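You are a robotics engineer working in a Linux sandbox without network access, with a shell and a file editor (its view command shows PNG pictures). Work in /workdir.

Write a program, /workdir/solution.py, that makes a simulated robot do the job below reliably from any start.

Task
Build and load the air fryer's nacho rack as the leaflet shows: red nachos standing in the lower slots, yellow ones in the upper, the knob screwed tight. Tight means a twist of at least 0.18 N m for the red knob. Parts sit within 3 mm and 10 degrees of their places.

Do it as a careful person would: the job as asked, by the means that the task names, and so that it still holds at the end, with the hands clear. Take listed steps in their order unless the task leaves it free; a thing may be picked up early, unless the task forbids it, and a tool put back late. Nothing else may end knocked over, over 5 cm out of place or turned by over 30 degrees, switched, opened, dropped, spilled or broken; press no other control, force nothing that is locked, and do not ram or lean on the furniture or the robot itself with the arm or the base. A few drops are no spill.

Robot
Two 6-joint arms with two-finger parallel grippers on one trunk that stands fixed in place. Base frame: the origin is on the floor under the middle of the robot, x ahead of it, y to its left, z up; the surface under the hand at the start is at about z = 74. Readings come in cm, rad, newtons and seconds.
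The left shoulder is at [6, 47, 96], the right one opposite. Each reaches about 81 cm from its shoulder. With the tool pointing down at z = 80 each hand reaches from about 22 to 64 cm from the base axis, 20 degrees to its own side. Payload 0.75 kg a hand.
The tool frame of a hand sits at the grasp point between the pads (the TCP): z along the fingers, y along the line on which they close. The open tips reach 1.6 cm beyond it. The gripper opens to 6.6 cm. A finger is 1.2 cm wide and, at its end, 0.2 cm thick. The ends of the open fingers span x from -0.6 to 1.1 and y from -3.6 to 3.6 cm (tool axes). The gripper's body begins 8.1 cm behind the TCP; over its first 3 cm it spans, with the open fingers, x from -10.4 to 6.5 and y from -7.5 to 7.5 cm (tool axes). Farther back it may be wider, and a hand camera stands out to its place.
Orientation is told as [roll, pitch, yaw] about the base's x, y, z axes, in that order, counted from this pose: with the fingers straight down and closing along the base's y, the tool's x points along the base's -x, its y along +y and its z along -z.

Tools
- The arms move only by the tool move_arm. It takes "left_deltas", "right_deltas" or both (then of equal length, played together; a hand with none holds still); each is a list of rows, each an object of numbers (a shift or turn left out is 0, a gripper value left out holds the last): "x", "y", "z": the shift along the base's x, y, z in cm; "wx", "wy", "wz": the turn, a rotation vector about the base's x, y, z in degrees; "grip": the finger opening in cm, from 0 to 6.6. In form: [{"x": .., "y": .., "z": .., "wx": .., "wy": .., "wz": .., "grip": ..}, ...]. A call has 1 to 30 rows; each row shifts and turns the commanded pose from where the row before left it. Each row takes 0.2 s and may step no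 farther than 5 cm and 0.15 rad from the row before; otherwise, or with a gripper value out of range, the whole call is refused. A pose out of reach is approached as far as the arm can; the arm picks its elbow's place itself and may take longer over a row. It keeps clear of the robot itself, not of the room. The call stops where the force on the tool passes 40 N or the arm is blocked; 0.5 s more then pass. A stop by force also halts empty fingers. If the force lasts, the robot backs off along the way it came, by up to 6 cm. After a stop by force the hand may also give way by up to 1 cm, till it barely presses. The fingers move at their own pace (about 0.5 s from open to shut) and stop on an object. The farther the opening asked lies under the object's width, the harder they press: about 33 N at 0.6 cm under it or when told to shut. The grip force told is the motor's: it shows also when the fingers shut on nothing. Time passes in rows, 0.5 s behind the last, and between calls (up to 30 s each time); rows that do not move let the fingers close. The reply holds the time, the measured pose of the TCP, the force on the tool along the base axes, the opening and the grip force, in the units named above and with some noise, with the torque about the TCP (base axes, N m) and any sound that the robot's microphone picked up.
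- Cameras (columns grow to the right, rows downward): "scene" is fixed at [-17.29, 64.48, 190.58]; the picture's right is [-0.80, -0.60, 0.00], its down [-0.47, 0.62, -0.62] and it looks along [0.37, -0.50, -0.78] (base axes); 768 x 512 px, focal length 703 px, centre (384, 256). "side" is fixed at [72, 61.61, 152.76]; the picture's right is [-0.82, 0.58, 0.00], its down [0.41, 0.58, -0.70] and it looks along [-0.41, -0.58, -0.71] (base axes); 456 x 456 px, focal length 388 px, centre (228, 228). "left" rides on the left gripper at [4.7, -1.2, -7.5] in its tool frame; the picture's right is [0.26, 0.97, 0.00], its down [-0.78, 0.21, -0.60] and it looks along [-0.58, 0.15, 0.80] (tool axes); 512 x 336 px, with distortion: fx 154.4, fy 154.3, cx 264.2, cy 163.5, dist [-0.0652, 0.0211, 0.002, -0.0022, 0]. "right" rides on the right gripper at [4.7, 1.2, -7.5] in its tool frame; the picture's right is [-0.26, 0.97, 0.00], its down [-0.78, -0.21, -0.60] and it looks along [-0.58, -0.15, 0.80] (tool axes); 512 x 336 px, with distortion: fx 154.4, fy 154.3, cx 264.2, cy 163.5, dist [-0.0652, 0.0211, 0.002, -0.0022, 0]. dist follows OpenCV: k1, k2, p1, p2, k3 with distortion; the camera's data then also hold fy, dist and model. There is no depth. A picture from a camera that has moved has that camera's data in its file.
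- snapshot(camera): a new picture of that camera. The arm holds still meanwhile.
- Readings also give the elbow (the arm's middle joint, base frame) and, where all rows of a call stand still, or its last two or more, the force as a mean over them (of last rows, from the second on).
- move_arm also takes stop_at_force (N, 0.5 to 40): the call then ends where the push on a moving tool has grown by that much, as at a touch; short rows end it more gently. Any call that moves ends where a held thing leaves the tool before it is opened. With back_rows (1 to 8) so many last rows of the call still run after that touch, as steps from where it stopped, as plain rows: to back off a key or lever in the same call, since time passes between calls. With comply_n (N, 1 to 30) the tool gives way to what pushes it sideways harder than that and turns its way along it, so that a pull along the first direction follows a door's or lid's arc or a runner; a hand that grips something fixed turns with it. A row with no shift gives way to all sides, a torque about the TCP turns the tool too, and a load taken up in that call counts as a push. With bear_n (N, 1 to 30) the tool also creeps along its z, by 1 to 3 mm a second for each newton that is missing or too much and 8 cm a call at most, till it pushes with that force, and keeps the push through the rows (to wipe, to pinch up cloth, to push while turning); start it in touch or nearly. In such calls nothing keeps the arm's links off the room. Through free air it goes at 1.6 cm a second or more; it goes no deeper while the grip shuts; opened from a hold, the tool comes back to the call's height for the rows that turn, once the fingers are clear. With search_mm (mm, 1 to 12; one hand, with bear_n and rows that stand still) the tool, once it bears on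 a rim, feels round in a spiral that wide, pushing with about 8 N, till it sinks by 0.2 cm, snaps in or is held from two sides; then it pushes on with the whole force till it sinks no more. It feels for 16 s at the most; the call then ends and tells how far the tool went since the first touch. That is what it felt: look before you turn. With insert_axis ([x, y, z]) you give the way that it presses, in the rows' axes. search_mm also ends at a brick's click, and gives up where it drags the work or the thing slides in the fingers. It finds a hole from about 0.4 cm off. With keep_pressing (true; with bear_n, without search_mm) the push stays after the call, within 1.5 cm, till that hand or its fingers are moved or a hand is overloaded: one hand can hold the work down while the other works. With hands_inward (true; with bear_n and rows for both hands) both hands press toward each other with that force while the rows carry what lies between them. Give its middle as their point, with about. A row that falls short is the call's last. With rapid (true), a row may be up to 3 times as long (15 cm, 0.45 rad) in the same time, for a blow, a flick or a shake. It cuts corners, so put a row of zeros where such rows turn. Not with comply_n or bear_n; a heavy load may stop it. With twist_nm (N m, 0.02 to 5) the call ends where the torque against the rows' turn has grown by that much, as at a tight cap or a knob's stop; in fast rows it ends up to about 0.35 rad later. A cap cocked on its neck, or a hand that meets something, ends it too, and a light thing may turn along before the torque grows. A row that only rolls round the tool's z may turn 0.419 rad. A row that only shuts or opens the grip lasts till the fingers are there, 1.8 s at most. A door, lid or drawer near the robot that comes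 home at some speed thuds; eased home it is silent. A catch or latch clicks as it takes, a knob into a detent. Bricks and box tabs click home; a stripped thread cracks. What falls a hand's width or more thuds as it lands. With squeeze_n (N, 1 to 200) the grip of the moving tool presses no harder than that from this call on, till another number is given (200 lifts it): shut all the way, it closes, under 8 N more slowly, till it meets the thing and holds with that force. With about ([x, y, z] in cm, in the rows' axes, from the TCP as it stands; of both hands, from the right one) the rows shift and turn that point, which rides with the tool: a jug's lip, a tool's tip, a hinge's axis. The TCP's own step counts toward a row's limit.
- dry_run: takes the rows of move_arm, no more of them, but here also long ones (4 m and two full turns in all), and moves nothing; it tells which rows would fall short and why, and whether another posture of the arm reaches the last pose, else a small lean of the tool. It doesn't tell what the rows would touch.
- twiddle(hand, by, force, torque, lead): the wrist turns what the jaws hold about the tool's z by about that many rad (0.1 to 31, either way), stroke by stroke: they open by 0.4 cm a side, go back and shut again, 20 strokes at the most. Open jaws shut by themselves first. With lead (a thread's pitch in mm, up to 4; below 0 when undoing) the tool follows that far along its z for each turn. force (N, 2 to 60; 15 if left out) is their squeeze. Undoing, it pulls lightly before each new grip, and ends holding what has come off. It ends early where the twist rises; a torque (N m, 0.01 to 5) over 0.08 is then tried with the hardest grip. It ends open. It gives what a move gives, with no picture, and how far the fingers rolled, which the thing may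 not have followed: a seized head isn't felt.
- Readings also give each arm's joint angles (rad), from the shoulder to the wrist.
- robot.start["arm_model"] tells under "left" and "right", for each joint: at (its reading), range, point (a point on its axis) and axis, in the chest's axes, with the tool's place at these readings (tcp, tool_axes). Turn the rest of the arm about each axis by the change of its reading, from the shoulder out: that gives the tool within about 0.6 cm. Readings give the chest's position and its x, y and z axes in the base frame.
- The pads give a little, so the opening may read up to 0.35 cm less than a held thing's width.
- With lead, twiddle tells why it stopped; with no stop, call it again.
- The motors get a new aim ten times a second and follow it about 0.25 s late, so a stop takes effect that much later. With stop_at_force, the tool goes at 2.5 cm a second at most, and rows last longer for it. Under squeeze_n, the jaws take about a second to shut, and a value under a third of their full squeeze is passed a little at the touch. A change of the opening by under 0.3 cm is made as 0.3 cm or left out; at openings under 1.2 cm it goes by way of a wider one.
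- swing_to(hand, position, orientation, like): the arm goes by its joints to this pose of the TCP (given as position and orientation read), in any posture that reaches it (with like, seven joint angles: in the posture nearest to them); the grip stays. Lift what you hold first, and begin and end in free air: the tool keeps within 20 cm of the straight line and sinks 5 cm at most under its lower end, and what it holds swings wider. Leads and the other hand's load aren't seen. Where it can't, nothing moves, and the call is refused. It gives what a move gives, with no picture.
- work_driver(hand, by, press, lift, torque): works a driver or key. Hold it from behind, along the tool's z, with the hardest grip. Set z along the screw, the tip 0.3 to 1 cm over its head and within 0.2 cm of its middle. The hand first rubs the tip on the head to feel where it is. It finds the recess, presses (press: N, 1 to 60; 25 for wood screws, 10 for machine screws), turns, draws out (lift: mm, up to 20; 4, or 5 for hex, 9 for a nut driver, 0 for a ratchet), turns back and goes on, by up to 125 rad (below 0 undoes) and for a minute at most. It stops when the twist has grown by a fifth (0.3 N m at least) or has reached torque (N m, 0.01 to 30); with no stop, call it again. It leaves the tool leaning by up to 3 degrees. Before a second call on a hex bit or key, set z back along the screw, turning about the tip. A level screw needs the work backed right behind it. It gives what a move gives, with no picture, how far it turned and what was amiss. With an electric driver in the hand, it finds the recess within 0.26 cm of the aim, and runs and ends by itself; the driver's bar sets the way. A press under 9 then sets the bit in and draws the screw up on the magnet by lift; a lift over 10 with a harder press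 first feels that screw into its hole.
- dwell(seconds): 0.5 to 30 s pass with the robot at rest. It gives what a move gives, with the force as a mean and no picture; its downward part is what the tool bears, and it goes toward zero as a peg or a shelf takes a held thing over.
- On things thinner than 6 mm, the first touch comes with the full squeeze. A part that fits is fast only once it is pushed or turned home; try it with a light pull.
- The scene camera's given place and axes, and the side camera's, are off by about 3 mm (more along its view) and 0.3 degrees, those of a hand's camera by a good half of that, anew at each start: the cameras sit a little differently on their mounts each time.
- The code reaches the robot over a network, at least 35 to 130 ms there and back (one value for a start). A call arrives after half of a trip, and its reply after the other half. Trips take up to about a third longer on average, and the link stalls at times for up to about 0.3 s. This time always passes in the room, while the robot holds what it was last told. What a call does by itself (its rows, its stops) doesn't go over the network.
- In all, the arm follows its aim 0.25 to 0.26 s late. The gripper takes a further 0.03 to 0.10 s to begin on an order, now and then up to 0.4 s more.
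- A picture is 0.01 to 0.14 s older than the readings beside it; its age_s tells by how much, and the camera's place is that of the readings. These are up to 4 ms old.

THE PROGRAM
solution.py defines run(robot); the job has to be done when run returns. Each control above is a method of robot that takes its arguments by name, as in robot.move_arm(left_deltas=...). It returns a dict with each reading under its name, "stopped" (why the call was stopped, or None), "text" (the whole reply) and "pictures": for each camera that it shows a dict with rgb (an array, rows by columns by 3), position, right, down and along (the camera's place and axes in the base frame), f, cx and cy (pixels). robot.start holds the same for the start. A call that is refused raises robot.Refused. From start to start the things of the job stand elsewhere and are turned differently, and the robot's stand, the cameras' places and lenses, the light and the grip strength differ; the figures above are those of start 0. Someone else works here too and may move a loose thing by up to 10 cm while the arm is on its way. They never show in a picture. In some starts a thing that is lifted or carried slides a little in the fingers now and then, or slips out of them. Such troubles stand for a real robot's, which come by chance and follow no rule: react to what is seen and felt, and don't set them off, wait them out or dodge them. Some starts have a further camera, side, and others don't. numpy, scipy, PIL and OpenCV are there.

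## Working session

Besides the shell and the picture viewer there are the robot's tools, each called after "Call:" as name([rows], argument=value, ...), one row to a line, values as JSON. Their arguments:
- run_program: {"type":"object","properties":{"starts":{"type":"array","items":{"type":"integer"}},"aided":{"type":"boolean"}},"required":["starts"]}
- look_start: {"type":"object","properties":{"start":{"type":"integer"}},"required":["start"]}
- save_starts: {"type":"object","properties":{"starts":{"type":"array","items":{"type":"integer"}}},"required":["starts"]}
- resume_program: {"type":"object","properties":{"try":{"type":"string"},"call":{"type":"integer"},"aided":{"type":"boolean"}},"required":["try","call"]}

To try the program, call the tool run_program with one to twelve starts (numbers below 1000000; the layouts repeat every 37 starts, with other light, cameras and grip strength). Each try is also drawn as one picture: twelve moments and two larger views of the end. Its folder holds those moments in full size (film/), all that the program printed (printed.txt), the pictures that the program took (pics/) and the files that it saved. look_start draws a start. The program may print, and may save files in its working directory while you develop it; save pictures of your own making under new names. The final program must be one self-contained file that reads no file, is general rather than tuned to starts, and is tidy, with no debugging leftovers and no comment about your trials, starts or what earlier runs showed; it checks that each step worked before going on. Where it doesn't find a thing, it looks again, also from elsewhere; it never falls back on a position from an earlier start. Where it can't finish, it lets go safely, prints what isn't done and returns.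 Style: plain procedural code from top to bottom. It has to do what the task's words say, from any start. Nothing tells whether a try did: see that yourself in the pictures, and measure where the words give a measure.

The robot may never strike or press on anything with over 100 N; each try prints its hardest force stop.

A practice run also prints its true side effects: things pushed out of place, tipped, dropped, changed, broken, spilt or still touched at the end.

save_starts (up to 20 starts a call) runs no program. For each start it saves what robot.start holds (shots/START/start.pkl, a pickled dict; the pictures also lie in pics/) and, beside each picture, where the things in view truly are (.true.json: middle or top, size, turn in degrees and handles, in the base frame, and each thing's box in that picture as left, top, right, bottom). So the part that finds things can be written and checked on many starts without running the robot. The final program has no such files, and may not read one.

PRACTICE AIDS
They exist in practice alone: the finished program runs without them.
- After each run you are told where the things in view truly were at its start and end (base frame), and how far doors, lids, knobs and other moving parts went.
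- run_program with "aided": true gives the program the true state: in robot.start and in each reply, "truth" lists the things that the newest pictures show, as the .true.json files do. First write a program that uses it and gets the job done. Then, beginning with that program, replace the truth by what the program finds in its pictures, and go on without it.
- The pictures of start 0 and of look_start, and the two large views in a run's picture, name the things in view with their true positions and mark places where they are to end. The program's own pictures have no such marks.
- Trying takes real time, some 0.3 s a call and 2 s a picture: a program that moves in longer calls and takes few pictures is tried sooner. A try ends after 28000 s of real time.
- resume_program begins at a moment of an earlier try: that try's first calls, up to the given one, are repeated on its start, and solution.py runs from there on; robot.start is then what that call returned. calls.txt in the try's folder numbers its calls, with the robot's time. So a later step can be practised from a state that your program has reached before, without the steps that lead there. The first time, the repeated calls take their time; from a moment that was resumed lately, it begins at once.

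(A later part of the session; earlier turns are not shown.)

```bash
cd /workdir && cat src/g_nacho.py
```

```text
# ---------------------------------------------------------------- the nachos

NACHO_PINCH, NACHO_WIDTH = 2.7, 0.3
BY_THE_TIP = 1.0  # so much higher, a nacho tips toward the fingers as they shut and does not jolt its rack
HOVER, BRITTLE, RACK_PLAY = 3.5, 9.0, 7.66 * DEG


def slot_pose(holder, k):
    pose = holder.pose @ holder.slots[k]
    return placed(*pose[:3, 3], yaw_of(pose))


def slot_grip(arm, holder, k, lean, pinch=NACHO_PINCH):
    """The better of the two ways to hold a nacho in a slot: its cost and the tool's pose in the slot's frame."""
    best = np.inf, None
    for flip in (0, np.pi):
        grip = pinch_at((0, 0, pinch), flip, lean)
        grasp = slot_pose(holder, k) @ grip
        if comfortable(arm, grasp, 57.6) and comfortable(arm, shift(z=HOVER) @ grasp):
            cost = awkwardness(arm, grasp, holder.opening, [job.pan, arm.stand]) + holder.trouble[k]
            if cost < best[0]:
                best = cost, grip
    return best


def plan_nacho(arm, sources, targets):
    """The cheapest move from one of some slots to one of others, each given as holder and number, or None."""
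    best = 60.0, None
    for lean in np.arange(0, 35, 2) * DEG:
        if lean / DEG > best[0] or not sources or not targets:
            break
        ends = [min(((*slot_grip(arm, *slot, lean), slot) for slot in slots), key=lambda end: end[0])
                for slots in (sources, targets)]
        cost = ends[0][0] + ends[1][0] + lean / DEG
        if cost < best[0]:
            best = cost, SimpleNamespace(arm=arm, lean=lean, source=ends[0][2], target=ends[1][2], cost=cost,
                                         grips=(ends[0][1], ends[1][1]))
    return best[1]


def see_nacho(views, colour, pose, holder=None, others=(), spread=(0.4, 0.08, 0.03, 0.04, 0.02, 0.02)):
    """How a nacho stands off the given pose, or None. In a holder it may be tipped or astray; the others hide it."""
    paint = hiding(PAINTS[colour], [apply(other, NACHO) for other in others])
    starts = [(1.0, pose)]
    if holder:
        starts = [(weight, pose @ stray @ turn(x=side * holder.tilt)) for side in (0, -1, 1)
                  for weight, strays in ((1.0, [shift()]), (0.85, holder.strays)) for stray in strays]
    _, seen, share, count = max(((weight, *fit(views, paint, [NACHO], start, spread, (5, 3, 2, 1.5)))
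                                 for weight, start in starts), key=lambda found: found[0] * found[3])
    if VERBOSE: print('  nacho', six(inv(pose) @ seen), round(share, 2), count) #DEV
    return inv(pose) @ seen if share > 0.22 and count > 8 else None


def look_at_slot(arm, holder, k, grip):
    """Hover over a slot and look at it. grip is the tool's pose down there, in the slot's frame."""
    for just_found in (False, True):
        hover = shift(z=HOVER) @ slot_pose(holder, k) @ grip
        if not reaches(arm, hover, REACH + 0.8):
            return None
        travel(arm, hover, rest=1)
        view = look(arm)
        if see_again(holder, view) or just_found:
            return view
        locate(arm, holder)


def grip_in_slot(arm, grasp, width, force=FIRM):
    """Go down from the hover, gently since nachos break, and grip one or a slot's walls. Returns whether it holds."""
    opening = arm.opening
    if lower(arm, grasp, 0.5, BRITTLE) < 0.3 and shut_on(arm, width, force):
        if VERBOSE: print('  took', arm.opening, err(arm, grasp)) #DEV
        return True
    print('MISSED', DEV.n, width, arm.opening, err(arm, grasp)) #DEV
    leave_slot(arm, opening)
    return False


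def leave_slot(arm, opening):
    open_to(arm, opening)
    glide(arm, shift(z=2.5) @ where(arm) @ shift(z=-2.0), speed=10.0, rest=1)


def take_nacho(arm, holder, k, grip):
    """Take the nacho out of a slot. Returns its pose in the hand, or None."""
    open_to(arm, holder.opening)
    view = look_at_slot(arm, holder, k, grip)
    if view is None:
        return None
    pose = slot_pose(holder, k)
    seen = see_nacho([view], holder.load[k], pose, holder, (), (0.4, 0.15, 0.03, 0.04, 0.02, 0.02))
    if seen is not None:
        pose = pose @ shift(*seen[:2, 3])
    elif not holder.trouble[k]:
        return None
    higher = BY_THE_TIP if holder is job.tier else 0.0
    if not grip_in_slot(arm, pose @ shift(z=higher) @ grip, NACHO_WIDTH):
        return None
    held = inv(where(arm)) @ pose
    glide(arm, shift(z=2.5) @ where(arm), speed=8.0)
    return shift(y=-apply(held, (0, 0, NACHO_PINCH + higher))[1]) @ held


def feel_slide(arm, slot, held):
    """Touch the held nacho down across a slot's walls, since it may have slid. Returns its pose in the hand."""
    across = slot @ turn(z=30 * DEG * np.sign(inverse(arm, slot @ inv(held))[5])) @ inv(held)
    glide(arm, shift(z=HOVER) @ across, speed=8.0, rest=1)
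    slide = max(lower(arm, across, 0.4, BRITTLE) - WALL_HEIGHT, 0.0)
    print('SLIDE', DEV.n, round(slide, 2)) #DEV
    held = inv(where(arm)) @ shift(z=-slide) @ where(arm) @ held
    glide(arm, shift(z=2.0) @ where(arm), speed=6.0)
    return held


def set_nacho(arm, holder, k, grip, held, colour):
    """Stand the held nacho in a slot and let go. Returns whether it went in."""
    flip = turn(z=np.pi * round(yaw_of(grip @ held) / np.pi))
    for attempt in range(6):
        view = look_at_slot(arm, holder, k, flip @ inv(held))
        if view is None:
            return False
        seen = see_nacho([view], colour, view.tool @ held, None, (), (0.3, 0.15, 0.1, 0.002, 0.02, 0.002))
        aside = shift(y=(0.0 if seen is None else seen[1, 3]) + (0, 0, 0.12, -0.12, 0.2, -0.2)[attempt])
        seated = slot_pose(holder, k) @ flip @ inv(held @ aside)
        left = lower(arm, seated, 0.5, BRITTLE)
        if VERBOSE: print('  set', err(arm, seated)) #DEV
        if left < 0.8 and apart(where(arm)[:3, 3], seated[:3, 3]) < 0.5:
            if left > 0.45: print('SLID', DEV.n, round(left, 2)) #DEV
            leave_slot(arm, holder.opening)
            return True
        print('NOT IN', DEV.n, round(left, 2)) #DEV
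        glide(arm, shift(z=2.5) @ where(arm), speed=6.0)
        held = feel_slide(arm, slot_pose(holder, k) @ flip, held)
    return False


def move_nacho(move):
    """Carry a nacho from slot to slot; if it does not go in, put it back. Returns whether it has arrived."""
    arm, (source, i), (target, j) = move.arm, move.source, move.target
    colour = source.load[i]
    print('nacho', DEV.n, arm.side, colour, source.name, i, '->', j, 'lean', round(move.lean / DEG), 'cost', round(move.cost, 1)) #DEV
    try:
        held = take_nacho(arm, source, i, move.grips[0])
        if held is None:
            source.trouble[i] += 6
            return False
        source.load[i] = None
        if set_nacho(arm, target, j, move.grips[1], held, colour):
            target.load[j] = colour
            return True
        target.trouble[j] += 6
        need(set_nacho(arm, source, i, move.grips[0], held, colour), "a nacho went into no slot")
        source.load[i] = colour
    except Dropped:
        source.load[i] = None
        look(arm); mark('drop%d' % DEV.n) #DEV
    return False


def hover_over_nacho(arm, k):
    """Bring the open hand over a slot of the topmost rack. Returns the grip in the slot's frame, or None."""
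    move = plan_nacho(arm, [(job.tier, k)], [(job.tier, k)])
    open_to(arm, job.tier.opening)
    return move.grips[0] if move and look_at_slot(arm, job.tier, k, move.grips[0]) else None


def centre_nacho(arm, k, along):
    """Slide a nacho, which stands so far from its slot's middle, back to the middle."""
    grip = hover_over_nacho(arm, k)
    slot = slot_pose(job.tier, k)
    if grip is not None and grip_in_slot(arm, slot @ shift(along, 0, BY_THE_TIP) @ grip, NACHO_WIDTH, GENTLE):
        goal = shift(*-along * slot[:3, 0]) @ where(arm)
        for _ in range(4):
            if VERBOSE: print('  adjust', DEV.n, gap(where(arm), goal)[:3] @ slot[:3, :3], arm.force) #DEV
            if abs(gap(where(arm), goal)[:3] @ slot[:3, 0]) > 0.07:
                drive(arm, [without_reversing(arm, goal)], rest=2)
        ease_off(arm)
        squeeze(arm, GENTLE, 0.9)
        leave_slot(arm, job.tier.opening)


def right_nacho(arm, k):
    """Stand a tipped nacho upright: the fingers close in on its tip without gripping it."""
    grip = hover_over_nacho(arm, k)
    if grip is not None:
        if lower(arm, slot_pose(job.tier, k) @ shift(z=1.1) @ grip, 0.5, BRITTLE) < 0.3:
            squeeze(arm, GENTLE, 0.7)
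        leave_slot(arm, job.tier.opening)


def inspect_tier(arm):
    """See which nachos stand in the topmost rack. Returns how each stands off its place, None where it is not seen."""
    tier, views = job.tier, []
    open_to(arm, WIDE)
    for aside in (-65, 0, 65, -35, 35, -80, 80):
        if len(views) == 0 or abs(aside) not in (0, 65):
            locate(arm, tier)
        middle = apply(tier.pose, (0, 0, 2.2))
        travel(arm, vantage(arm, middle, 19, bearing(arm.shoulder, middle) + aside * DEG, 30 * DEG), rest=1)
        view = look(arm)
        if see_again(tier, view):
            view.pose = inv(tier.pose) @ view.pose
            views.append(view)
        if len(views) == 3:
            break
    need(views, "the nachos in the rack could not be seen")
    tier.load = [nacho_colour(views, slot, tier.tilt) for slot in tier.slots]
    stances = []
    for slot, colour in zip(tier.slots, tier.load):
        others = [other for other, there in zip(tier.slots, tier.load) if there and other is not slot]
        stances.append(see_nacho(views, colour, slot, tier, others) if colour else None)
    print('inspect', DEV.n, len(views), [None if s is None else (round(float(s[0, 3]), 2), round(turn_of(s)[0] / DEG)) for s in stances], true_radii(), [t['yaw'] for t in truth('pan') + truth('rack')]) #DEV
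    return stances


def turn_tier(arm, angle):
    """Turn the topmost rack on the post: the fingers shut gently on a slot's walls, where these should be.

    Returns how far it has turned, or None if the walls were not gripped.
    """
    tier, before = job.tier, yaw_of(job.tier.pose)
    k = np.argmin([slot_grip(arm, tier, k, 0)[0] + 0.2 * apart(arm.shoulder, slot_pose(tier, k)[:3, 3])
                   for k in range(8)])
    grip = slot_grip(arm, tier, k, 0)[1]
    open_to(arm, tier.opening)
    gripped = grip is not None and look_at_slot(arm, tier, k, shift(x=1.1) @ grip) is not None
    if gripped:
        slot = tier.pose @ turn(z=angle) @ tier.slots[k]
        walls = placed(*apply(slot, (1.1, 0, 1.3 - NACHO_PINCH)), yaw_of(slot))
        gripped = grip_in_slot(arm, walls @ grip, WALL_WIDTH, GENTLE)
    if gripped:
        leave_slot(arm, tier.opening)
    else:
        tier.trouble[k] += 1
        bring_pan(arm)
    locate(arm, tier)
    print('turn', DEV.n, gripped, round(angle / DEG, 1), round(wrap(yaw_of(tier.pose) - before) / DEG, 1), [t['yaw'] for t in truth('pan') + truth('rack')]) #DEV
    return wrap(yaw_of(tier.pose) - before) if gripped else None


def centre_tier(arm):
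    """Turn the topmost rack square with the pan. It has some play on the post, whose end tells where square is."""
    tier = job.tier
    locate(arm, tier)
    bring_pan(arm)
    for _ in range(12):
        if tier.square is None or apart(tier.square[:3, 3], tier.pose[:3, 3]) > 0.8:
            turned = turn_tier(arm, 5 * DEG)
            if turned is not None and turned < 2 * DEG:
                tier.square = tier.pose @ turn(z=-RACK_PLAY)
            continue
        askew = wrap(yaw_of(tier.square) - yaw_of(tier.pose), 45 * DEG)
        if abs(askew) < (1.2 if tier.foot == BOSS else 1.8) * DEG:
            return
        turn_tier(arm, np.clip(askew, -5 * DEG, 5 * DEG))


def read_stand(arm):
    """See which nachos are in the arm's stand."""
    stand, views = arm.stand, []
    open_to(arm, WIDE)
    locate(arm, stand)
    for along in (-6, 5):
        across = yaw_of(stand.pose) - side_of(arm) * 75 * DEG
        travel(arm, vantage(arm, apply(stand.pose, (along, 0, 2)), 17, across), rest=1)
        views.append(look(arm))
        see_again(stand, views[-1])
    stand.load = [nacho_colour(views, slot_pose(stand, k), stand.tilt) for k in range(8)]
    print('stand', arm.side, six(stand.pose), stand.load) #DEV


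def slide_stand(arm, distance):
    """Slide the arm's stand along its length, by the nacho in its nearest slot or by that slot's walls.

    On the way back that end is raised a little, since it may hang over the table's edge and catch there.
    """
    stand = arm.stand
    pinch, width = (NACHO_PINCH - 0.4, NACHO_WIDTH) if stand.load[0] else (0.85, WALL_WIDTH)
    grip = min((slot_grip(arm, stand, 0, lean * DEG, pinch) for lean in (0, 10, 20)), key=lambda grip: grip[0])[1]
    need(grip is not None, "the nacho stand is out of reach")
    open_to(arm, stand.opening)
    if look_at_slot(arm, stand, 0, grip) and grip_in_slot(arm, slot_pose(stand, 0) @ grip, width):
        start, raised = where(arm), shift(z=0.8 * (distance > 0))
        end = shift(*distance * stand.pose[:3, 0]) @ start
        with suppress(Dropped):
            glide(arm, raised @ start, raised @ end, speed=4.0, rest=1)
            if VERBOSE: print('  stand slid', err(arm, end)) #DEV
            lower(arm, shift(z=start[2, 3] - where(arm)[2, 3]) @ where(arm))
        stand.pose = shift(*where(arm)[:2, 3] - start[:2, 3]) @ stand.pose
        leave_slot(arm, stand.opening)
    locate(arm, stand)


def draw_stand(arm):
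    """Draw the stand nearer, if the arm does not reach all of its nachos."""
    read_stand(arm)
    if arm.stand.home is None:
        arm.stand.home = arm.stand.pose
    for _ in range(3):
        ahead, aside = apply(inv(arm.stand.pose), arm.shoulder)[:2] - arm.stand.slots[7][:2, 3]
        excess = -ahead - np.sqrt(57.0 ** 2 - max(abs(aside) - 3, 8) ** 2)
        print('excess', excess) #DEV
        if excess < 0:
            return
        slide_stand(arm, -excess - 0.6)


def return_stand(arm):
    """Push the stand back to where it was."""
    for _ in range(6):
        distance = (inv(arm.stand.pose) @ arm.stand.home)[0, 3]
        print('stand off by', distance) #DEV
        if distance < 1.5:
            return
        slide_stand(arm, distance)
    raise Unfinished("the %s stand does not slide back" % arm.side)


def next_move(main, colour):
    """The next move that brings a nacho of that colour into an empty slot of the topmost rack, or None.

    The other arm goes first, since it reaches only the slots on its side. Where those that it reaches well are
    too few, the main arm moves nachos on from them.
    """
    other, tier = next(arm for arm in job.arms if arm is not main), job.tier
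    empty, full = ([(tier, k) for k in range(8) if bool(tier.load[k]) == filled] for filled in (False, True))
    stock = {arm.side: [(arm.stand, k) for k in range(8) if arm.stand.load[k] == colour] for arm in job.arms}
    direct, blocked = (plan_nacho(other, stock[other.side], slots) for slots in (empty, full))
    if blocked and (direct is None or direct.cost > blocked.cost + 12):
        direct = plan_nacho(main, [blocked.target], empty) or direct
    return direct or plan_nacho(main, stock[main.side], empty)


def fill_tier(main, colour):
    """Stand a nacho of that colour in each slot of the topmost rack, upright and in the slot's middle."""
    tier = job.tier
    for rounds_left in range(13, -1, -1):
        for _ in range(24):
            move = next_move(main, colour)
            if move is None:
                break
            if not move_nacho(move):
                read_stand(move.arm)
                inspect_tier(main)
                bring_pan(main)
        if not job.knob.foot:
            centre_tier(main)
        stances = inspect_tier(main)
        if tier.load != [colour] * 8:
            for arm in job.arms:
                draw_stand(arm)
            bring_pan(main)
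            continue
        alongs = [0.0 if stance is None else stance[0, 3] for stance in stances]
        shifted = [k for k in range(8) if abs(alongs[k]) > (0.15 if rounds_left > 7 else 0.23)]
        tipped = [k for k in range(8) if stances[k] is None or abs(turn_of(stances[k])[0]) > 4.5 * DEG]
        print('fix', shifted, tipped) #DEV
        if not shifted and all(stances[k] is not None and rounds_left < 2 for k in tipped):
            print("The %s nachos stand within %.1f mm of their slots' middles; %d of them lean."
                  % (colour, 10 * max(map(abs, alongs)), len(tipped)))
            return
        for k in shifted:
            centre_nacho(main, k, alongs[k])
        for k in [] if shifted else tipped:
            right_nacho(main, k)
    raise Unfinished("the %s nachos are not all in place" % colour)
```

```bash
cd /workdir && cat src/d_find.py
```

```text
# ---------------------------------------------------------------- the things of the job

def tube(radius, low, high, count=40):
    return np.r_[ring(radius, low, count), ring(radius, high, count)]


def box(length, width, low, high):
    return np.array([(a * length / 2, b * width / 2, z) for a in (-1, 1) for b in (-1, 1) for z in (low, high)])


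def dark_paint(view):
    return view.rgb[..., 2]


def black_paint(view):
    return 2 * view.rgb[..., 2] - view.rgb[..., 0]


def steel_paint(view):
    return -view.rgb[..., 0]


def wood_paint(view):
    return view.rgb[..., 2] - view.rgb[..., 0]


def red_paint(view):
    return 2 * view.rgb[..., 1] - view.rgb[..., 0] - view.rgb[..., 2]


def yellow_paint(view):
    return -red_paint(view)


def hiding(paint, bodies):
    """A paint like the given one that leaves out what the bodies hide."""
    def painted(view):
        image = paint(view).copy()
        for body in bodies:
            image[cover(view, body)] = np.nan
        return image

    return painted


PAINTS = {"black": black_paint, "red": red_paint, "yellow": yellow_paint, "dark": dark_paint, "wood": wood_paint,
          "grey": rack_paint}
BOSS, SHOULDER, TIP = 1.1, 8.55, 10.1
POST_TIP = tube(0.3, SHOULDER, TIP, 16)
NACHO = np.array([(x + 0.35 * np.cos(a), y, z + 0.35 * np.sin(a)) for x, z in ((-2.23, 0.35), (2.23, 0.35), (0, 4.15))
                  for a in np.arange(12) * np.pi / 6 for y in (-0.15, 0.15)])
WALL_HEIGHT, WALL_WIDTH = 1.2, 0.8
WALLS = box(3.6, WALL_WIDTH, 0, WALL_HEIGHT)
NACHO_BACK = np.array([(side * 2.0 * t, 0, 4.25 - 3.6 * t) for side in (-1, 1) for t in np.linspace(0, 0.6, 6)])

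# Each thing's origin is under its middle. z: the height at which its colour is sought; pinch and width: where
# and how thick it is gripped; lean and reach: how far the tool may lean and the arm stretch with it; tilt: how
# far a nacho can tip over in its slots; strays: how else it may be off; opening: how wide the fingers may be there.
THINGS = {
    "pan": dict(colours=[DARK], radius=8.9, height=1.6, z=1.0, pinch=8.0, width=0.95, lean=56, reach=56.3,
                paint="dark", bodies=[np.r_[ring(8.76, 0, 60), ring(8.9, 1.53, 60)]], spin=1e-4),
    "rack": dict(colours=[GREY], radius=8.45, height=2.1, z=0.5, pinch=1.62, width=2.4, lean=36, reach=57.5,
                 paint="grey", bodies=HOLES, spin=0.3, tilt=9 * DEG, opening=3.0,
                 strays=[shift(x, 0, 0.27) @ turn(y=-8 * DEG * np.sign(x)) for x in (-0.8, 0.8, -1.4, 1.4)],
                 slots=[turn(z=45 * k * DEG) @ shift(5.3, 0, PLATE) for k in range(8)]),
    "riser": dict(colours=[DARK, GREY], radius=1.35, height=3.57, z=2.2, pinch=1.8, width=2.66, lean=50, reach=REACH,
                  paint="black", bodies=[tube(1.33, 0, 3.57, 24)], spin=1e-4),
    "knob": dict(colours=[RED], radius=1.35, height=3.06, z=2.5, pinch=1.8, width=2.65, lean=48, reach=REACH,
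                 paint="red", bodies=[apply(turn(z=22.5 * DEG), tube(1.4, 1.75, 3.06, 8))], spin=0.3),
    "stand": dict(radius=8.0, z=1.2,
                  paint="wood", bodies=[box(25.0, 7.17, 0, 1.17)], spin=0.1, tilt=6 * DEG, opening=2.4,
                  strays=[shift(x, y) for x in (-0.9, 0, 0.9) for y in (-0.45, 0, 0.45) if x or y],
                  slots=[placed((k - 3.5) * 3.1, 0, 1.2, np.pi / 2) for k in range(8)]),
}


def new_thing(name):
    return SimpleNamespace(name=name, pose=None, foot=0.0, load=[None] * 8, trouble=[0] * 8,
                           square=None, home=None, **THINGS[name])


def refit(thing, view, pose, spread=None):
    """A thing's pose near the given one, and how well the picture bears it out, from 0 to 1."""
    if spread is None:
        spread = (1, 1, 0.15, 0.02, 0.02, thing.spin) if thing.foot else (1, 1, 0.05, 0.002, 0.002, thing.spin)
    widths = {"rack": (4, 3, 2, 1.5), "stand": (10, 6, 3, 2, 1.5)}.get(thing.name, (6, 3, 2, 1.5))
    in_front = [apply(pose @ thing.slots[k], body) for k in (0, 7) if thing.name == "stand"
                for body in [WALLS] + [NACHO] * bool(thing.load[k])]
    pose, share, count = fit([view], hiding(PAINTS[thing.paint], in_front), thing.bodies, pose, spread, widths)
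    if VERBOSE: print('  refit', thing.name, six(pose), round(share, 2), count) #DEV
    unhidden = 1 - 0.04 * sum(map(bool, thing.load)) if thing.name == "rack" else 1
    return pose, share / unhidden * min(1, count / (8 * thing.radius))


def guess_stand(views, near, within):
    """The rough pose of a nacho stand, its long axis pointing away from the robot, in a list."""
    points, kinds = top_view(views, near, within + 15, job.table + 1.5)
    reds = cv2.blur((kinds == RED).astype(np.float32), (25, 25)) > 0.004
    cells, best = grid((0, 0), 15, CELL, 0), (0.45, [])
    for yaw in np.arange(-88, 90, 4) * DEG:
        local = abs(apply(turn(z=-yaw), cells))
        score = stand_out(kinds, [WOOD, RED], np.maximum(local[..., 0] - 12.5, local[..., 1] - 3.7))
        score *= (apart(points.T, near).T <= within) * (0.7 + 0.3 * reds)
        if score.max() > best[0]:
            best = score.max(), [placed(*points[np.unravel_index(score.argmax(), score.shape)][:2], job.table, yaw)]
    return best[1]


def guesses(thing, view, near, within):
    """Rough poses that a thing may have, within some distance of a place."""
    found, foot = [], job.table + thing.foot
    large = [other for other in job.loose if thing.name == "riser" and other.radius > 2]
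    places = [middle for middle in find_discs([view], thing.colours, thing.radius, foot + thing.z, near, within)
              if between_stands(middle) and all(apart(middle, other.pose[:3, 3]) > 8.5 for other in large)]
    for middle in places[:6]:
        guess = shift(middle[0], middle[1], foot)
        if thing.name == "rack":
            guess = match_holes(view, guess, 1.2)
        if thing.name in ("rack", "knob"):
            found += [guess, guess @ turn(z=22.5 * DEG)]
        else:
            found += [shift(*k * heading(bearing(view.pose[:3, 3], middle))) @ guess for k in (0, -0.9, 0.9)]
    return found


def seek(thing, views, near, within):
    """The pose of a thing that stands within some distance of a place, or None."""
    rough = guess_stand(views, near, within) if thing.name == "stand" else None
    best = 0.25 if rough else 0.55, None
    for view in views:
        for guess in guesses(thing, view, near, within) if rough is None else rough:
            pose, merit = refit(thing, view, guess)
            if thing.radius < 2:
                rim = outline(view, apply(pose, thing.bodies[0]))[0]
                merit *= np.isfinite(sample(view, view.clear, rim[None])).mean() ** 0.5
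            merit -= 0.004 * apart(pose[:3, 3], view.pose[:3, 3])
            if merit > best[0]:
                best = merit, pose
    return best[1]


def note(thing, pose):
    """Keep a thing's pose. A rack on the post keeps the order of its slots, and tells where the pan is."""
    if thing is job.pan:
        pose = placed(*pose[:3, 3], yaw_of(thing.pose))
    if thing is job.tier:
        pose = pose @ turn(z=45 * DEG * round((yaw_of(thing.pose) - yaw_of(pose)) / (45 * DEG)))
        note(job.pan, shift(z=-thing.foot) @ pose)
    thing.pose = pose


def see_again(thing, view):
    """Refine a thing's pose from a picture. Returns whether it is still about where it was."""
    pose, merit = refit(thing, view, thing.pose)
    if merit < 0.45 and thing.name == "rack":
        pose, merit = refit(thing, view, match_holes(view, thing.pose, 0.9, 9))
    if merit >= 0.45:
        note(thing, pose)
    return merit >= 0.45


def see_post(view):
    """Refine the pan's place from the bright tip of its post."""
    pose, share, count = fit([view], steel_paint, [POST_TIP], job.pan.pose, (0.3, 0.3, 0.02, 1e-4, 1e-4, 1e-4),
                             (5, 3, 2, 1.5))
    if VERBOSE: print('  post', six(pose), share, count) #DEV
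    if share > 0.45 and count > 8 and apart(pose[:3, 3], job.pan.pose[:3, 3]) < 0.3:
        note(job.pan, pose)


def square_up(view, rack):
    """Turn a rack's pose by an eighth if need be, so that its axes lie as the square hole in its hub."""
    hole = box(0.95, 0.95, 2.09, 2.1)
    fits = [fit([view], rack_paint, [hole], rack.pose @ turn(z=yaw), (0.05, 0.05, 0.02, 1e-4, 1e-4, 1e-4), (2, 1.5))[1]
            for yaw in (0, 45 * DEG)]
    if VERBOSE: print('  square', fits) #DEV
    if fits[1] > fits[0]:
        rack.pose = rack.pose @ turn(z=45 * DEG)


def between_stands(point):
    return all(arm.stand.pose is None or side_of(arm) * apply(inv(arm.stand.pose), point)[1] < -3.5 for arm in job.arms)


def nacho_colour(views, pose, tilt):
    """'red' or 'yellow' for a nacho that stands at the pose, upright or tipped over by tilt, else None."""
    value = 0.0
    for angle in (0, -tilt, tilt):
        values = [sample(view, red_paint(view), apply(pose @ turn(x=angle), NACHO_BACK)[None]) for view in views]
        if np.isfinite(values).sum() > 3:
            value = max(value, np.nanmedian(values), key=abs)
    if VERBOSE: print('  chroma', round(value)) #DEV
    return "red" if value < -20 else "yellow" if value > 12 else None


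def floor_plan(views, near):
    """For each cell of the table: how far it is from the table's edge, and from things that are no parts of the job."""
    points, kinds = top_view(views, near, 70, job.table)
    blue = cv2.morphologyEx((kinds == BLUE).astype(np.uint8), cv2.MORPH_OPEN, np.ones((3, 3)))
    _, parts, stats, _ = cv2.connectedComponentsWithStats(blue)
    large = np.isin(parts, 1 + np.flatnonzero(stats[1:, cv2.CC_STAT_AREA] > 0.1 * stats[1:, cv2.CC_STAT_AREA].max()))
    table = np.zeros_like(blue)
    cv2.fillConvexPoly(table, cv2.convexHull(cv2.findNonZero(large.astype(np.uint8))), 1)
    taken = (table > 0) & (blue == 0)
    for x, y, radius, top in obstacles():
        taken &= apart(points.T, (x, y)).T > radius + 2.5
    taken = cv2.morphologyEx(taken.astype(np.uint8), cv2.MORPH_OPEN, np.ones((7, 7)))
    edge, room, depth = (CELL * cv2.distanceTransform(m, cv2.DIST_L2, cv2.DIST_MASK_PRECISE)
                         for m in (table, 1 - taken, taken))
    return SimpleNamespace(points=points, edge=edge, room=room - depth)


def obstacles(without=()):
    """The things of the job as upright cylinders: x, y, radius and the height of the top."""
    found = []
    for thing in job.loose + [arm.stand for arm in job.arms]:
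        if any(thing is other for other in without):
            continue
        if thing.name == "stand":
            found += [(*(thing.pose @ slot)[:2, 3], 3.8, job.table + 5.7) for slot in thing.slots]
        else:
            found.append((*thing.pose[:2, 3], thing.radius, job.table + thing.height))
    return found


# ---------------------------------------------------------------- looking round

def side_of(arm):
    return np.sign(arm.shoulder[1])


def park(arm):
    """Raise the hand and take it back to its own side."""
    home = tool_at(arm.shoulder + 30 * heading(-10 * DEG * side_of(arm)) + (0, 0, job.table + 24 - arm.shoulder[2]), 0)
    if apart(where(arm)[:3, 3], home[:3, 3]) > 3:
        travel(arm, home)


def travel(arm, pose, clear=None, **options):
    """Go up, across at a safe height over the table, and down to the pose. The other arm makes way first."""
    if job.busy is not arm:
        other, job.busy = job.busy, None
        if other is not None:
            park(other)
        job.busy = arm
    if clear is None:
        clear = job.top + (6.5 if arm.holding else 4.0)
    stops = []
    for end in (where(arm), pose):
        high = shift(z=max(job.table + clear - end[2, 3], 0)) @ end
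        while not reaches(arm, high) and high[2, 3] > end[2, 3] + 0.1:
            high = shift(*-0.3 * heading(bearing(arm.shoulder, high[:3, 3]))) @ high
        stops.append(high)
    glide(arm, *stops, pose, **options)
    arm.wanted = arm.q


def look_over(arm, middle, aside=0.0):
    """Pictures from high up that together show the table round a point."""
    views = []
    for ahead in (-15, 2, 19):
        travel(arm, vantage(arm, np.r_[middle[0] + ahead, middle[1] + aside, job.table], 36, 0.0))
        views.append(look(arm))
    return views


def locate(arm, thing):
    """Look for a thing where it was last seen, then farther round. Returns the pictures."""
    thing = job.tier if thing is job.pan and job.tier else thing
    last = thing.pose[:3, 3]
    for distance, within in ((22, 12), (32, 16), (None, 45)):
        if distance is None:
            views = look_over(arm, last, 8 * side_of(arm))
        else:
            travel(arm, vantage(arm, last + (0, 0, thing.z), distance), rest=1)
            views = [look(arm)]
            if thing.radius > 2 and see_again(thing, views[0]):
                return views
        pose = seek(thing, views, last, within)
        if pose is not None:
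            note(thing, pose)
            return views
    raise Unfinished("the %s was not found" % thing.name)


def agree_on_pan(middle):
    """Turn each arm's frame about its shoulder till both arms see the pan in the same place."""
    seen = [seek(job.pan, arm.views, middle, 40) for arm in job.arms]
    if any(pose is None for pose in seen):
        return
    levers = [np.cross((0, 0, 1), pose[:3, 3] - arm.shoulder)[:2] for arm, pose in zip(job.arms, seen)]
    angles = np.linalg.solve(np.c_[levers[0], -levers[1]], seen[1][:2, 3] - seen[0][:2, 3])
    print('agree', angles * 1000) #DEV
    if abs(angles).max() < 0.04:
        for arm, angle in zip(job.arms, angles):
            swing = shift(*arm.shoulder) @ turn(z=angle) @ shift(*-arm.shoulder)
            arm.offsets[0] += angle
            for thing in arm.views + [arm.rack]:
                thing.pose = swing @ thing.pose


def survey():
    """Calibrate both arms on their racks, find all the things and map the table."""
    for arm in job.arms:
        home = arm.shoulder + 45 * heading(-33 * DEG * side_of(arm))
        seen = [make_view(arm, job.robot.start["pictures"][arm.side])]
        for aside in (0, -10, 10, None):
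            places = find_discs(seen, [GREY], 8.4, job.table + 0.5, home, 24)
            arm.rack.pose = calibrate(arm, shift(*places[0])) if places else None
            if arm.rack.pose is not None or aside is None:
                break
            seen = look_over(arm, home, aside)
        need(arm.rack.pose is not None, "the %s rack was not found" % arm.side)
        arm.views = look_over(arm, arm.rack.pose[:3, 3])
    middle = (job.arms[0].rack.pose[:3, 3] + job.arms[1].rack.pose[:3, 3]) / 2
    agree_on_pan(middle)
    for aside in (-12, 12, None):
        views = job.arms[0].views + job.arms[1].views
        for arm in job.arms:
            if arm.stand.pose is None:
                arm.stand.pose = seek(arm.stand, arm.views, arm.rack.pose[:3, 3] + (5, 18 * side_of(arm), 0), 22)
        for part in job.loose:
            if part.pose is None and (part is job.pan or job.pan.pose is not None):
                part.pose = seek(part, views, middle, 45)
        missing = [thing.name for thing in job.loose + [arm.stand for arm in job.arms] if thing.pose is None]
        if not missing or aside is None:
            break
        for arm in job.arms:
            arm.views = look_over(arm, arm.rack.pose[:3, 3] + (4, 0, 0), aside * side_of(arm))
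    need(not missing, "not found: " + ", ".join(missing))
    job.floor = floor_plan(views, middle)
    for arm in job.arms: arm.views = None #DEV


def begin(robot):
    job.robot, job.table, job.busy, job.tier, job.top = robot, 74.0, None, None, TIP
    job.arms = [new_arm(side, robot.start) for side in ("left", "right")]
    job.pan, job.riser, job.knob = job.loose = [new_thing(name) for name in ("pan", "riser", "knob")]
    for arm in job.arms:
        arm.rack, arm.stand = new_thing("rack"), new_thing("stand")
        job.loose.append(arm.rack)
    take(robot.start)
```

```bash
cd /workdir && cat src/dev.py; cat tmp/t39.py; python3 tmp/t39.py 059_start261 805 835
```

```text
# ---- development wrapper (never part of the final program)
import pickle, base64, zlib, time
np.set_printoptions(precision=2, suppress=True, linewidth=160)
VERBOSE = False
DEV = SimpleNamespace(drives=[], n=0, log=[], moves=[], marks={}, last=None, truth=None)
class Spy:
    def __init__(s, robot): s._r = robot; s.Refused = robot.Refused; s.start = robot.start
    def __getattr__(s, name):
        f = getattr(s._r, name)
        def call(**kw):
            out = f(**kw); DEV.n += 1
            if name == 'snapshot':
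                DEV.truth = out.get('truth')
                import sys
                fr = sys._getframe(1); tag = []
                while fr and len(tag) < 4: tag.append(fr.f_code.co_name); fr = fr.f_back
                arm = [a for a in job.arms if a.side == kw['camera']]
                DEV.log.append(dict(n=DEV.n, cam=kw['camera'], pic=dict(out['pictures'][kw['camera']]), truth=out.get('truth'), tag='<'.join(tag[1:]),
                                    job=freeze(('robot', 'floor'))))
            else:
                DEV.last = out
                import sys
                fr = sys._getframe(1); tag = []
                while fr and len(tag) < 7: tag.append(fr.f_code.co_name); fr = fr.f_back
                o = {k: v for k, v in out.items() if k not in ('pictures', 'truth')}; o['tag'] = '<'.join(tag)
                T = out.get('truth'); T = T['things'] if isinstance(T, dict) else T
                o['T'] = [(t['name'], t['centre'], t['yaw'], t['tilt']) for t in T or []]
                DEV.moves.append((DEV.n, name, kw, o))
            return out
        return call
def freeze(skip):
    keep = [getattr(a, 'views', None) for a in job.arms]
    for a in job.arms: a.views = None
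    out = pickle.dumps({k: v for k, v in vars(job).items() if k not in skip})
    for a, v in zip(job.arms, keep): a.views = v
    return out
def mark(name):
    f = job.floor; small = SimpleNamespace(points=f.points[0, 0], edge=(f.edge * 4).clip(0, 100).astype(np.int8), room=(f.room * 4).clip(-100, 100).astype(np.int8), n=len(f.points))
    DEV.marks[name] = (DEV.n, base64.b64encode(zlib.compress(pickle.dumps((freeze(('robot', 'floor')), small)))).decode())
    print('MARK', name, DEV.n, 't', DEV.last and DEV.last['clock'])
def restore(robot, n, blob):
    state, f = pickle.loads(zlib.decompress(base64.b64decode(blob))); vars(job).update(pickle.loads(state)); job.robot = robot; DEV.n = n
    half = (f.n - 1) / 2 * CELL; job.floor = SimpleNamespace(points=grid(f.points + half, half, CELL, job.table), edge=f.edge / 4, room=f.room / 4)
def dump():
    open("out.txt", "w").write("\n".join(OUT) + "\n")
    pickle.dump(DEV.log, open('log.pkl', 'wb')); pickle.dump(DEV.moves, open('mov.pkl', 'wb')); pickle.dump(DEV.marks, open('marks.pkl', 'wb'))
    pickle.dump(DEV.drives, open('drives.pkl', 'wb'))
    if hasattr(DEV, 'extra'): pickle.dump(DEV.extra, open('extra.pkl', 'wb'))
def err(arm, pose):
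    e = gap(pose, where(arm)); return np.r_[e[:3] * 10, e[3:] / DEG].round(1)
def six(p): return np.r_[p[:3, 3], turn_of(turn(z=-yaw_of(p)) @ p)[:2] / DEG, yaw_of(p) / DEG]
import builtins
OUT = []
def print(*a):
    line = " ".join(str(x) for x in a); OUT.append(line)
    if line.startswith(("UNFIN", "DROP", "STOP", "!")): builtins.print(line[:160])
def run(robot):
    try: experiment(Spy(robot))
    except Unfinished as e: print("UNFINISHED", e)
    finally: dump()
def truth(name):
    T = DEV.truth['things'] if isinstance(DEV.truth, dict) else DEV.truth
    return [t for t in T or [] if name in t['name']]
def brief(reply): return ' | '.join(l for l in reply['text'].split('\n') if not l.startswith(('left', 'right', 'chest', 'clock', 'stops so')))
def true_radii():
    R = truth('rack'); N = truth('nacho')
    if not R: return ''
    top = max(R, key=lambda t: t['centre'][2]) if job.tier.foot > 5 else min(R, key=lambda t: apart(t['centre'], job.tier.pose[:3, 3]))
    out = [None] * 8
    for t in N:
        if apart(t['centre'], top['centre']) < 9 and 0 < t['centre'][2] - top['centre'][2] < 3:
            out[int(round((bearing(top['centre'], t['centre']) - yaw_of(job.tier.pose)) / (45 * DEG))) % 8] = round(float(apart(t['centre'], top['centre'])) - 5.3, 2)
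    return out
# t39.py RUN a b : calls with pan/rack truth
import sys; sys.path.insert(0,'/workdir/tmp')
from judge import *
d=glob.glob(f'/workdir/runs/{sys.argv[1]}*')[0]; a,b=int(sys.argv[2]),int(sys.argv[3])
for n,name,kw,o in pickle.load(open(d+'/mov.pkl','rb')):
    if a<=n<=b:
        s='left' if 'left_deltas' in kw else 'right'; T=o['T']; N=nachos(T)
        tag='<'.join([t for t in o['tag'].split('<') if t not in ('order','send','drive')][:2])
        print(n,tag[:22].ljust(22),s[0],'t%.1f'%o['clock'],np.array(o[s+'_position']),'F',np.array(o[s+'_contact_force']),'Tz %.2f'%o[s+'_wrist_torque'][2],'o',o[s+'_opening'],
          [(t[0][6:7],*t[1],t[2]) for t in T if 'pan' in t[0] or 'knob' in t[0]],[t[2] for t in T if 'rack' in t[0]],''.join(k for k,v in sorted(N.items()) if v[3]>4))
805 lower<set_knob         r t1071.7 [34.63 -4.   87.97] F [2.4 3.1 4.7] Tz -0.03 o 2.6 [('d', 34.3, -4.1, 79.1, -88.0)] [-87.0, -88.0] 
806 lower<set_knob         r t1072.5 [34.47 -3.99 87.6 ] F [1.2 1.5 7.4] Tz -0.07 o 2.6 [('d', 34.3, -4.1, 79.1, -88.0)] [-87.0, -88.0] 
807 lower<set_knob         r t1073.3 [34.54 -3.92 87.56] F [-1.3 -1.9  7.9] Tz -0.03 o 2.6 [('d', 34.3, -4.1, 79.1, -88.0)] [-87.0, -88.0] 
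808 lower<set_knob         r t1074.1 [34.7  -3.72 87.05] F [0.4 3.2 4.7] Tz -0.04 o 2.6 [('d', 34.3, -4.1, 79.1, -88.0)] [-87.0, -88.0] 
809 lower<set_knob         r t1074.9 [34.64 -3.77 86.99] F [ 8.2 14.9 13.4] Tz -0.05 o 2.6 [('d', 34.3, -4.1, 79.1, -88.0)] [-87.0, -88.0] 
810 lower<set_knob         r t1075.7 [34.52 -3.9  86.84] F [0.3 4.6 7.7] Tz 0.07 o 2.59 [('d', 34.3, -4.1, 79.1, -88.0)] [-87.0, -88.0] 
811 lower<sink             r t1076.5 [34.54 -3.89 86.83] F [ 2.   7.5 15.4] Tz -0.10 o 2.59 [('d', 34.3, -4.1, 79.1, -88.0)] [-87.0, -88.0] 
812 lower<sink             r t1077.3 [34.5  -3.98 86.76] F [ 0.5  7.2 18.2] Tz -0.02 o 2.59 [('d', 34.3, -4.2, 79.1, -88.0)] [-87.0, -87.0] 
813 lower<sink             r t1078.2 [34.5  -3.97 86.76] F [ -9.3 -10.   13.2] Tz -0.01 o 2.59 [('d', 34.3, -4.2, 79.1, -88.0)] [-87.0, -87.0] 
814 wiggle<sink            r t1083.6 [34.52 -3.95 86.76] F [-10.8 -11.5  14.9] Tz -0.05 o 2.59 [('d', 34.4, -4.1, 79.1, -88.0)] [-87.0, -87.0] 
815 wiggle<sink            r t1089.0 [34.53 -3.94 86.75] F [-14.8 -17.    9.8] Tz -0.05 o 2.59 [('d', 34.4, -4.1, 79.1, -88.0)] [-87.0, -87.0] 
816 wiggle<sink            r t1094.5 [34.54 -3.92 86.73] F [-4.  -2.9 13.3] Tz -0.15 o 2.59 [('d', 34.4, -4.1, 79.1, -88.0)] [-87.0, -87.0] 
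817 wiggle<sink            r t1099.9 [34.57 -3.88 86.74] F [-9.  -8.7  9.6] Tz -0.06 o 2.59 [('d', 34.4, -4.1, 79.1, -87.0)] [-87.0, -87.0] 
818 bear<sink              r t1100.7 [34.57 -3.89 86.74] F [ 5.4 10.5  8.6] Tz -0.04 o 2.59 [('d', 34.4, -4.1, 79.1, -87.0)] [-87.0, -87.0] 
819 glide<set_knob         r t1101.7 [34.4  -4.49 86.77] F [ -1.4  -0.3 -16. ] Tz 0.04 o 2.59 [('d', 34.2, -4.8, 79.1, -86.0)] [-86.0, -86.0] 
820 glide<travel           r t1103.5 [35.54 -5.84 88.04] F [-1.5 -1.9 -6.9] Tz 0.07 o 2.59 [('d', 35.1, -6.4, 80.4, -83.0)] [-83.0, -83.0] 
822 lower<set_down         r t1105.4 [ 54.93 -22.69  87.9 ] F [-19.5 -11.2  -1.9] Tz 0.03 o 2.58 [('d', 52.6, -20.8, 79.1, -53.0)] [-56.0, -55.0] r1r2r3r4r6r7
823 lower<set_down         r t1106.2 [ 55.41 -23.27  87.35] F [-15.   -7.9   1.5] Tz -0.09 o 2.58 [('d', 52.6, -20.8, 79.1, -53.0)] [-56.0, -55.0] r1r2r3r4r6r7
824 lower<set_down         r t1107.0 [ 55.35 -23.27  86.64] F [5.9 2.3 4.2] Tz 0.02 o 2.58 [('d', 52.6, -20.8, 79.1, -53.0)] [-56.0, -55.0] r1r2r3r4r6r7
825 lower<set_down         r t1107.8 [ 55.31 -23.13  86.33] F [4.6 1.9 4.8] Tz -0.02 o 2.59 [('d', 52.6, -20.8, 79.1, -53.0)] [-56.0, -55.0] r1r2r3r4r6r7
826 lower<set_down         r t1108.7 [ 55.26 -23.27  85.66] F [-14.1  -6.9   1.1] Tz -0.03 o 2.59 [('d', 52.6, -20.8, 79.1, -53.0)] [-56.0, -55.0] r1r2r3r4r6r7
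827 lower<set_down         r t1109.5 [ 55.41 -23.16  85.52] F [ 1.3 -0.7  7.5] Tz 0.01 o 2.59 [('d', 52.6, -20.8, 79.1, -53.0)] [-53.0, -55.0] r1r2r3r4r6r7
828 lower<set_down         r t1110.3 [ 55.45 -23.16  85.46] F [14.3  5.9 15.4] Tz -0.12 o 2.59 [('d', 52.6, -20.8, 79.1, -53.0)] [-53.0, -55.0] r1r2r3r4r6r7
829 bear<ease_off          r t1111.1 [ 55.42 -23.15  85.51] F [5.8 3.  1.5] Tz 0.01 o 2.58 [('d', 52.6, -20.8, 79.1, -53.0)] [-53.0, -55.0] r1r2r3r4r6r7
830 open_to<let_go         r t1111.9 [ 55.21 -23.23  85.18] F [16.8  7.3  0.4] Tz -0.04 o 3.88 [('d', 52.6, -20.8, 79.1, -53.0)] [-53.0, -55.0] r1r2r3r4r6r7
831 glide<let_go           r t1113.3 [ 55.38 -23.07  89.15] F [-0.4 -0.2 -8. ] Tz -0.02 o 3.88 [('d', 52.6, -20.8, 79.1, -53.0)] [-53.0, -55.0] r1r2r3r4r6r7
832 open_to<recover        r t1114.3 [ 55.4  -23.05  89.31] F [ 4.5  1.5 -5.2] Tz 0.06 o 4.68 [('d', 52.6, -20.8, 79.1, -53.0)] [-53.0, -55.0] r1r2r3r4r6r7
833 glide<travel           r t1118.4 [ 55.03 -23.39  88.03] F [5.5 3.4 2.6] Tz 0.00 o 4.68 [('d', 52.6, -20.8, 79.1, -53.0)] [-53.0, -55.0] r1r2r3r4r6r7
835 glide<travel           r t1121.9 [ 44.68 -17.25  85.33] F [1.8 2.4 4.6] Tz -0.19 o 4.68 [('d', 52.6, -20.8, 79.1, -53.0)] [-53.0, -55.0] r1r2r3r4r6r7
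```

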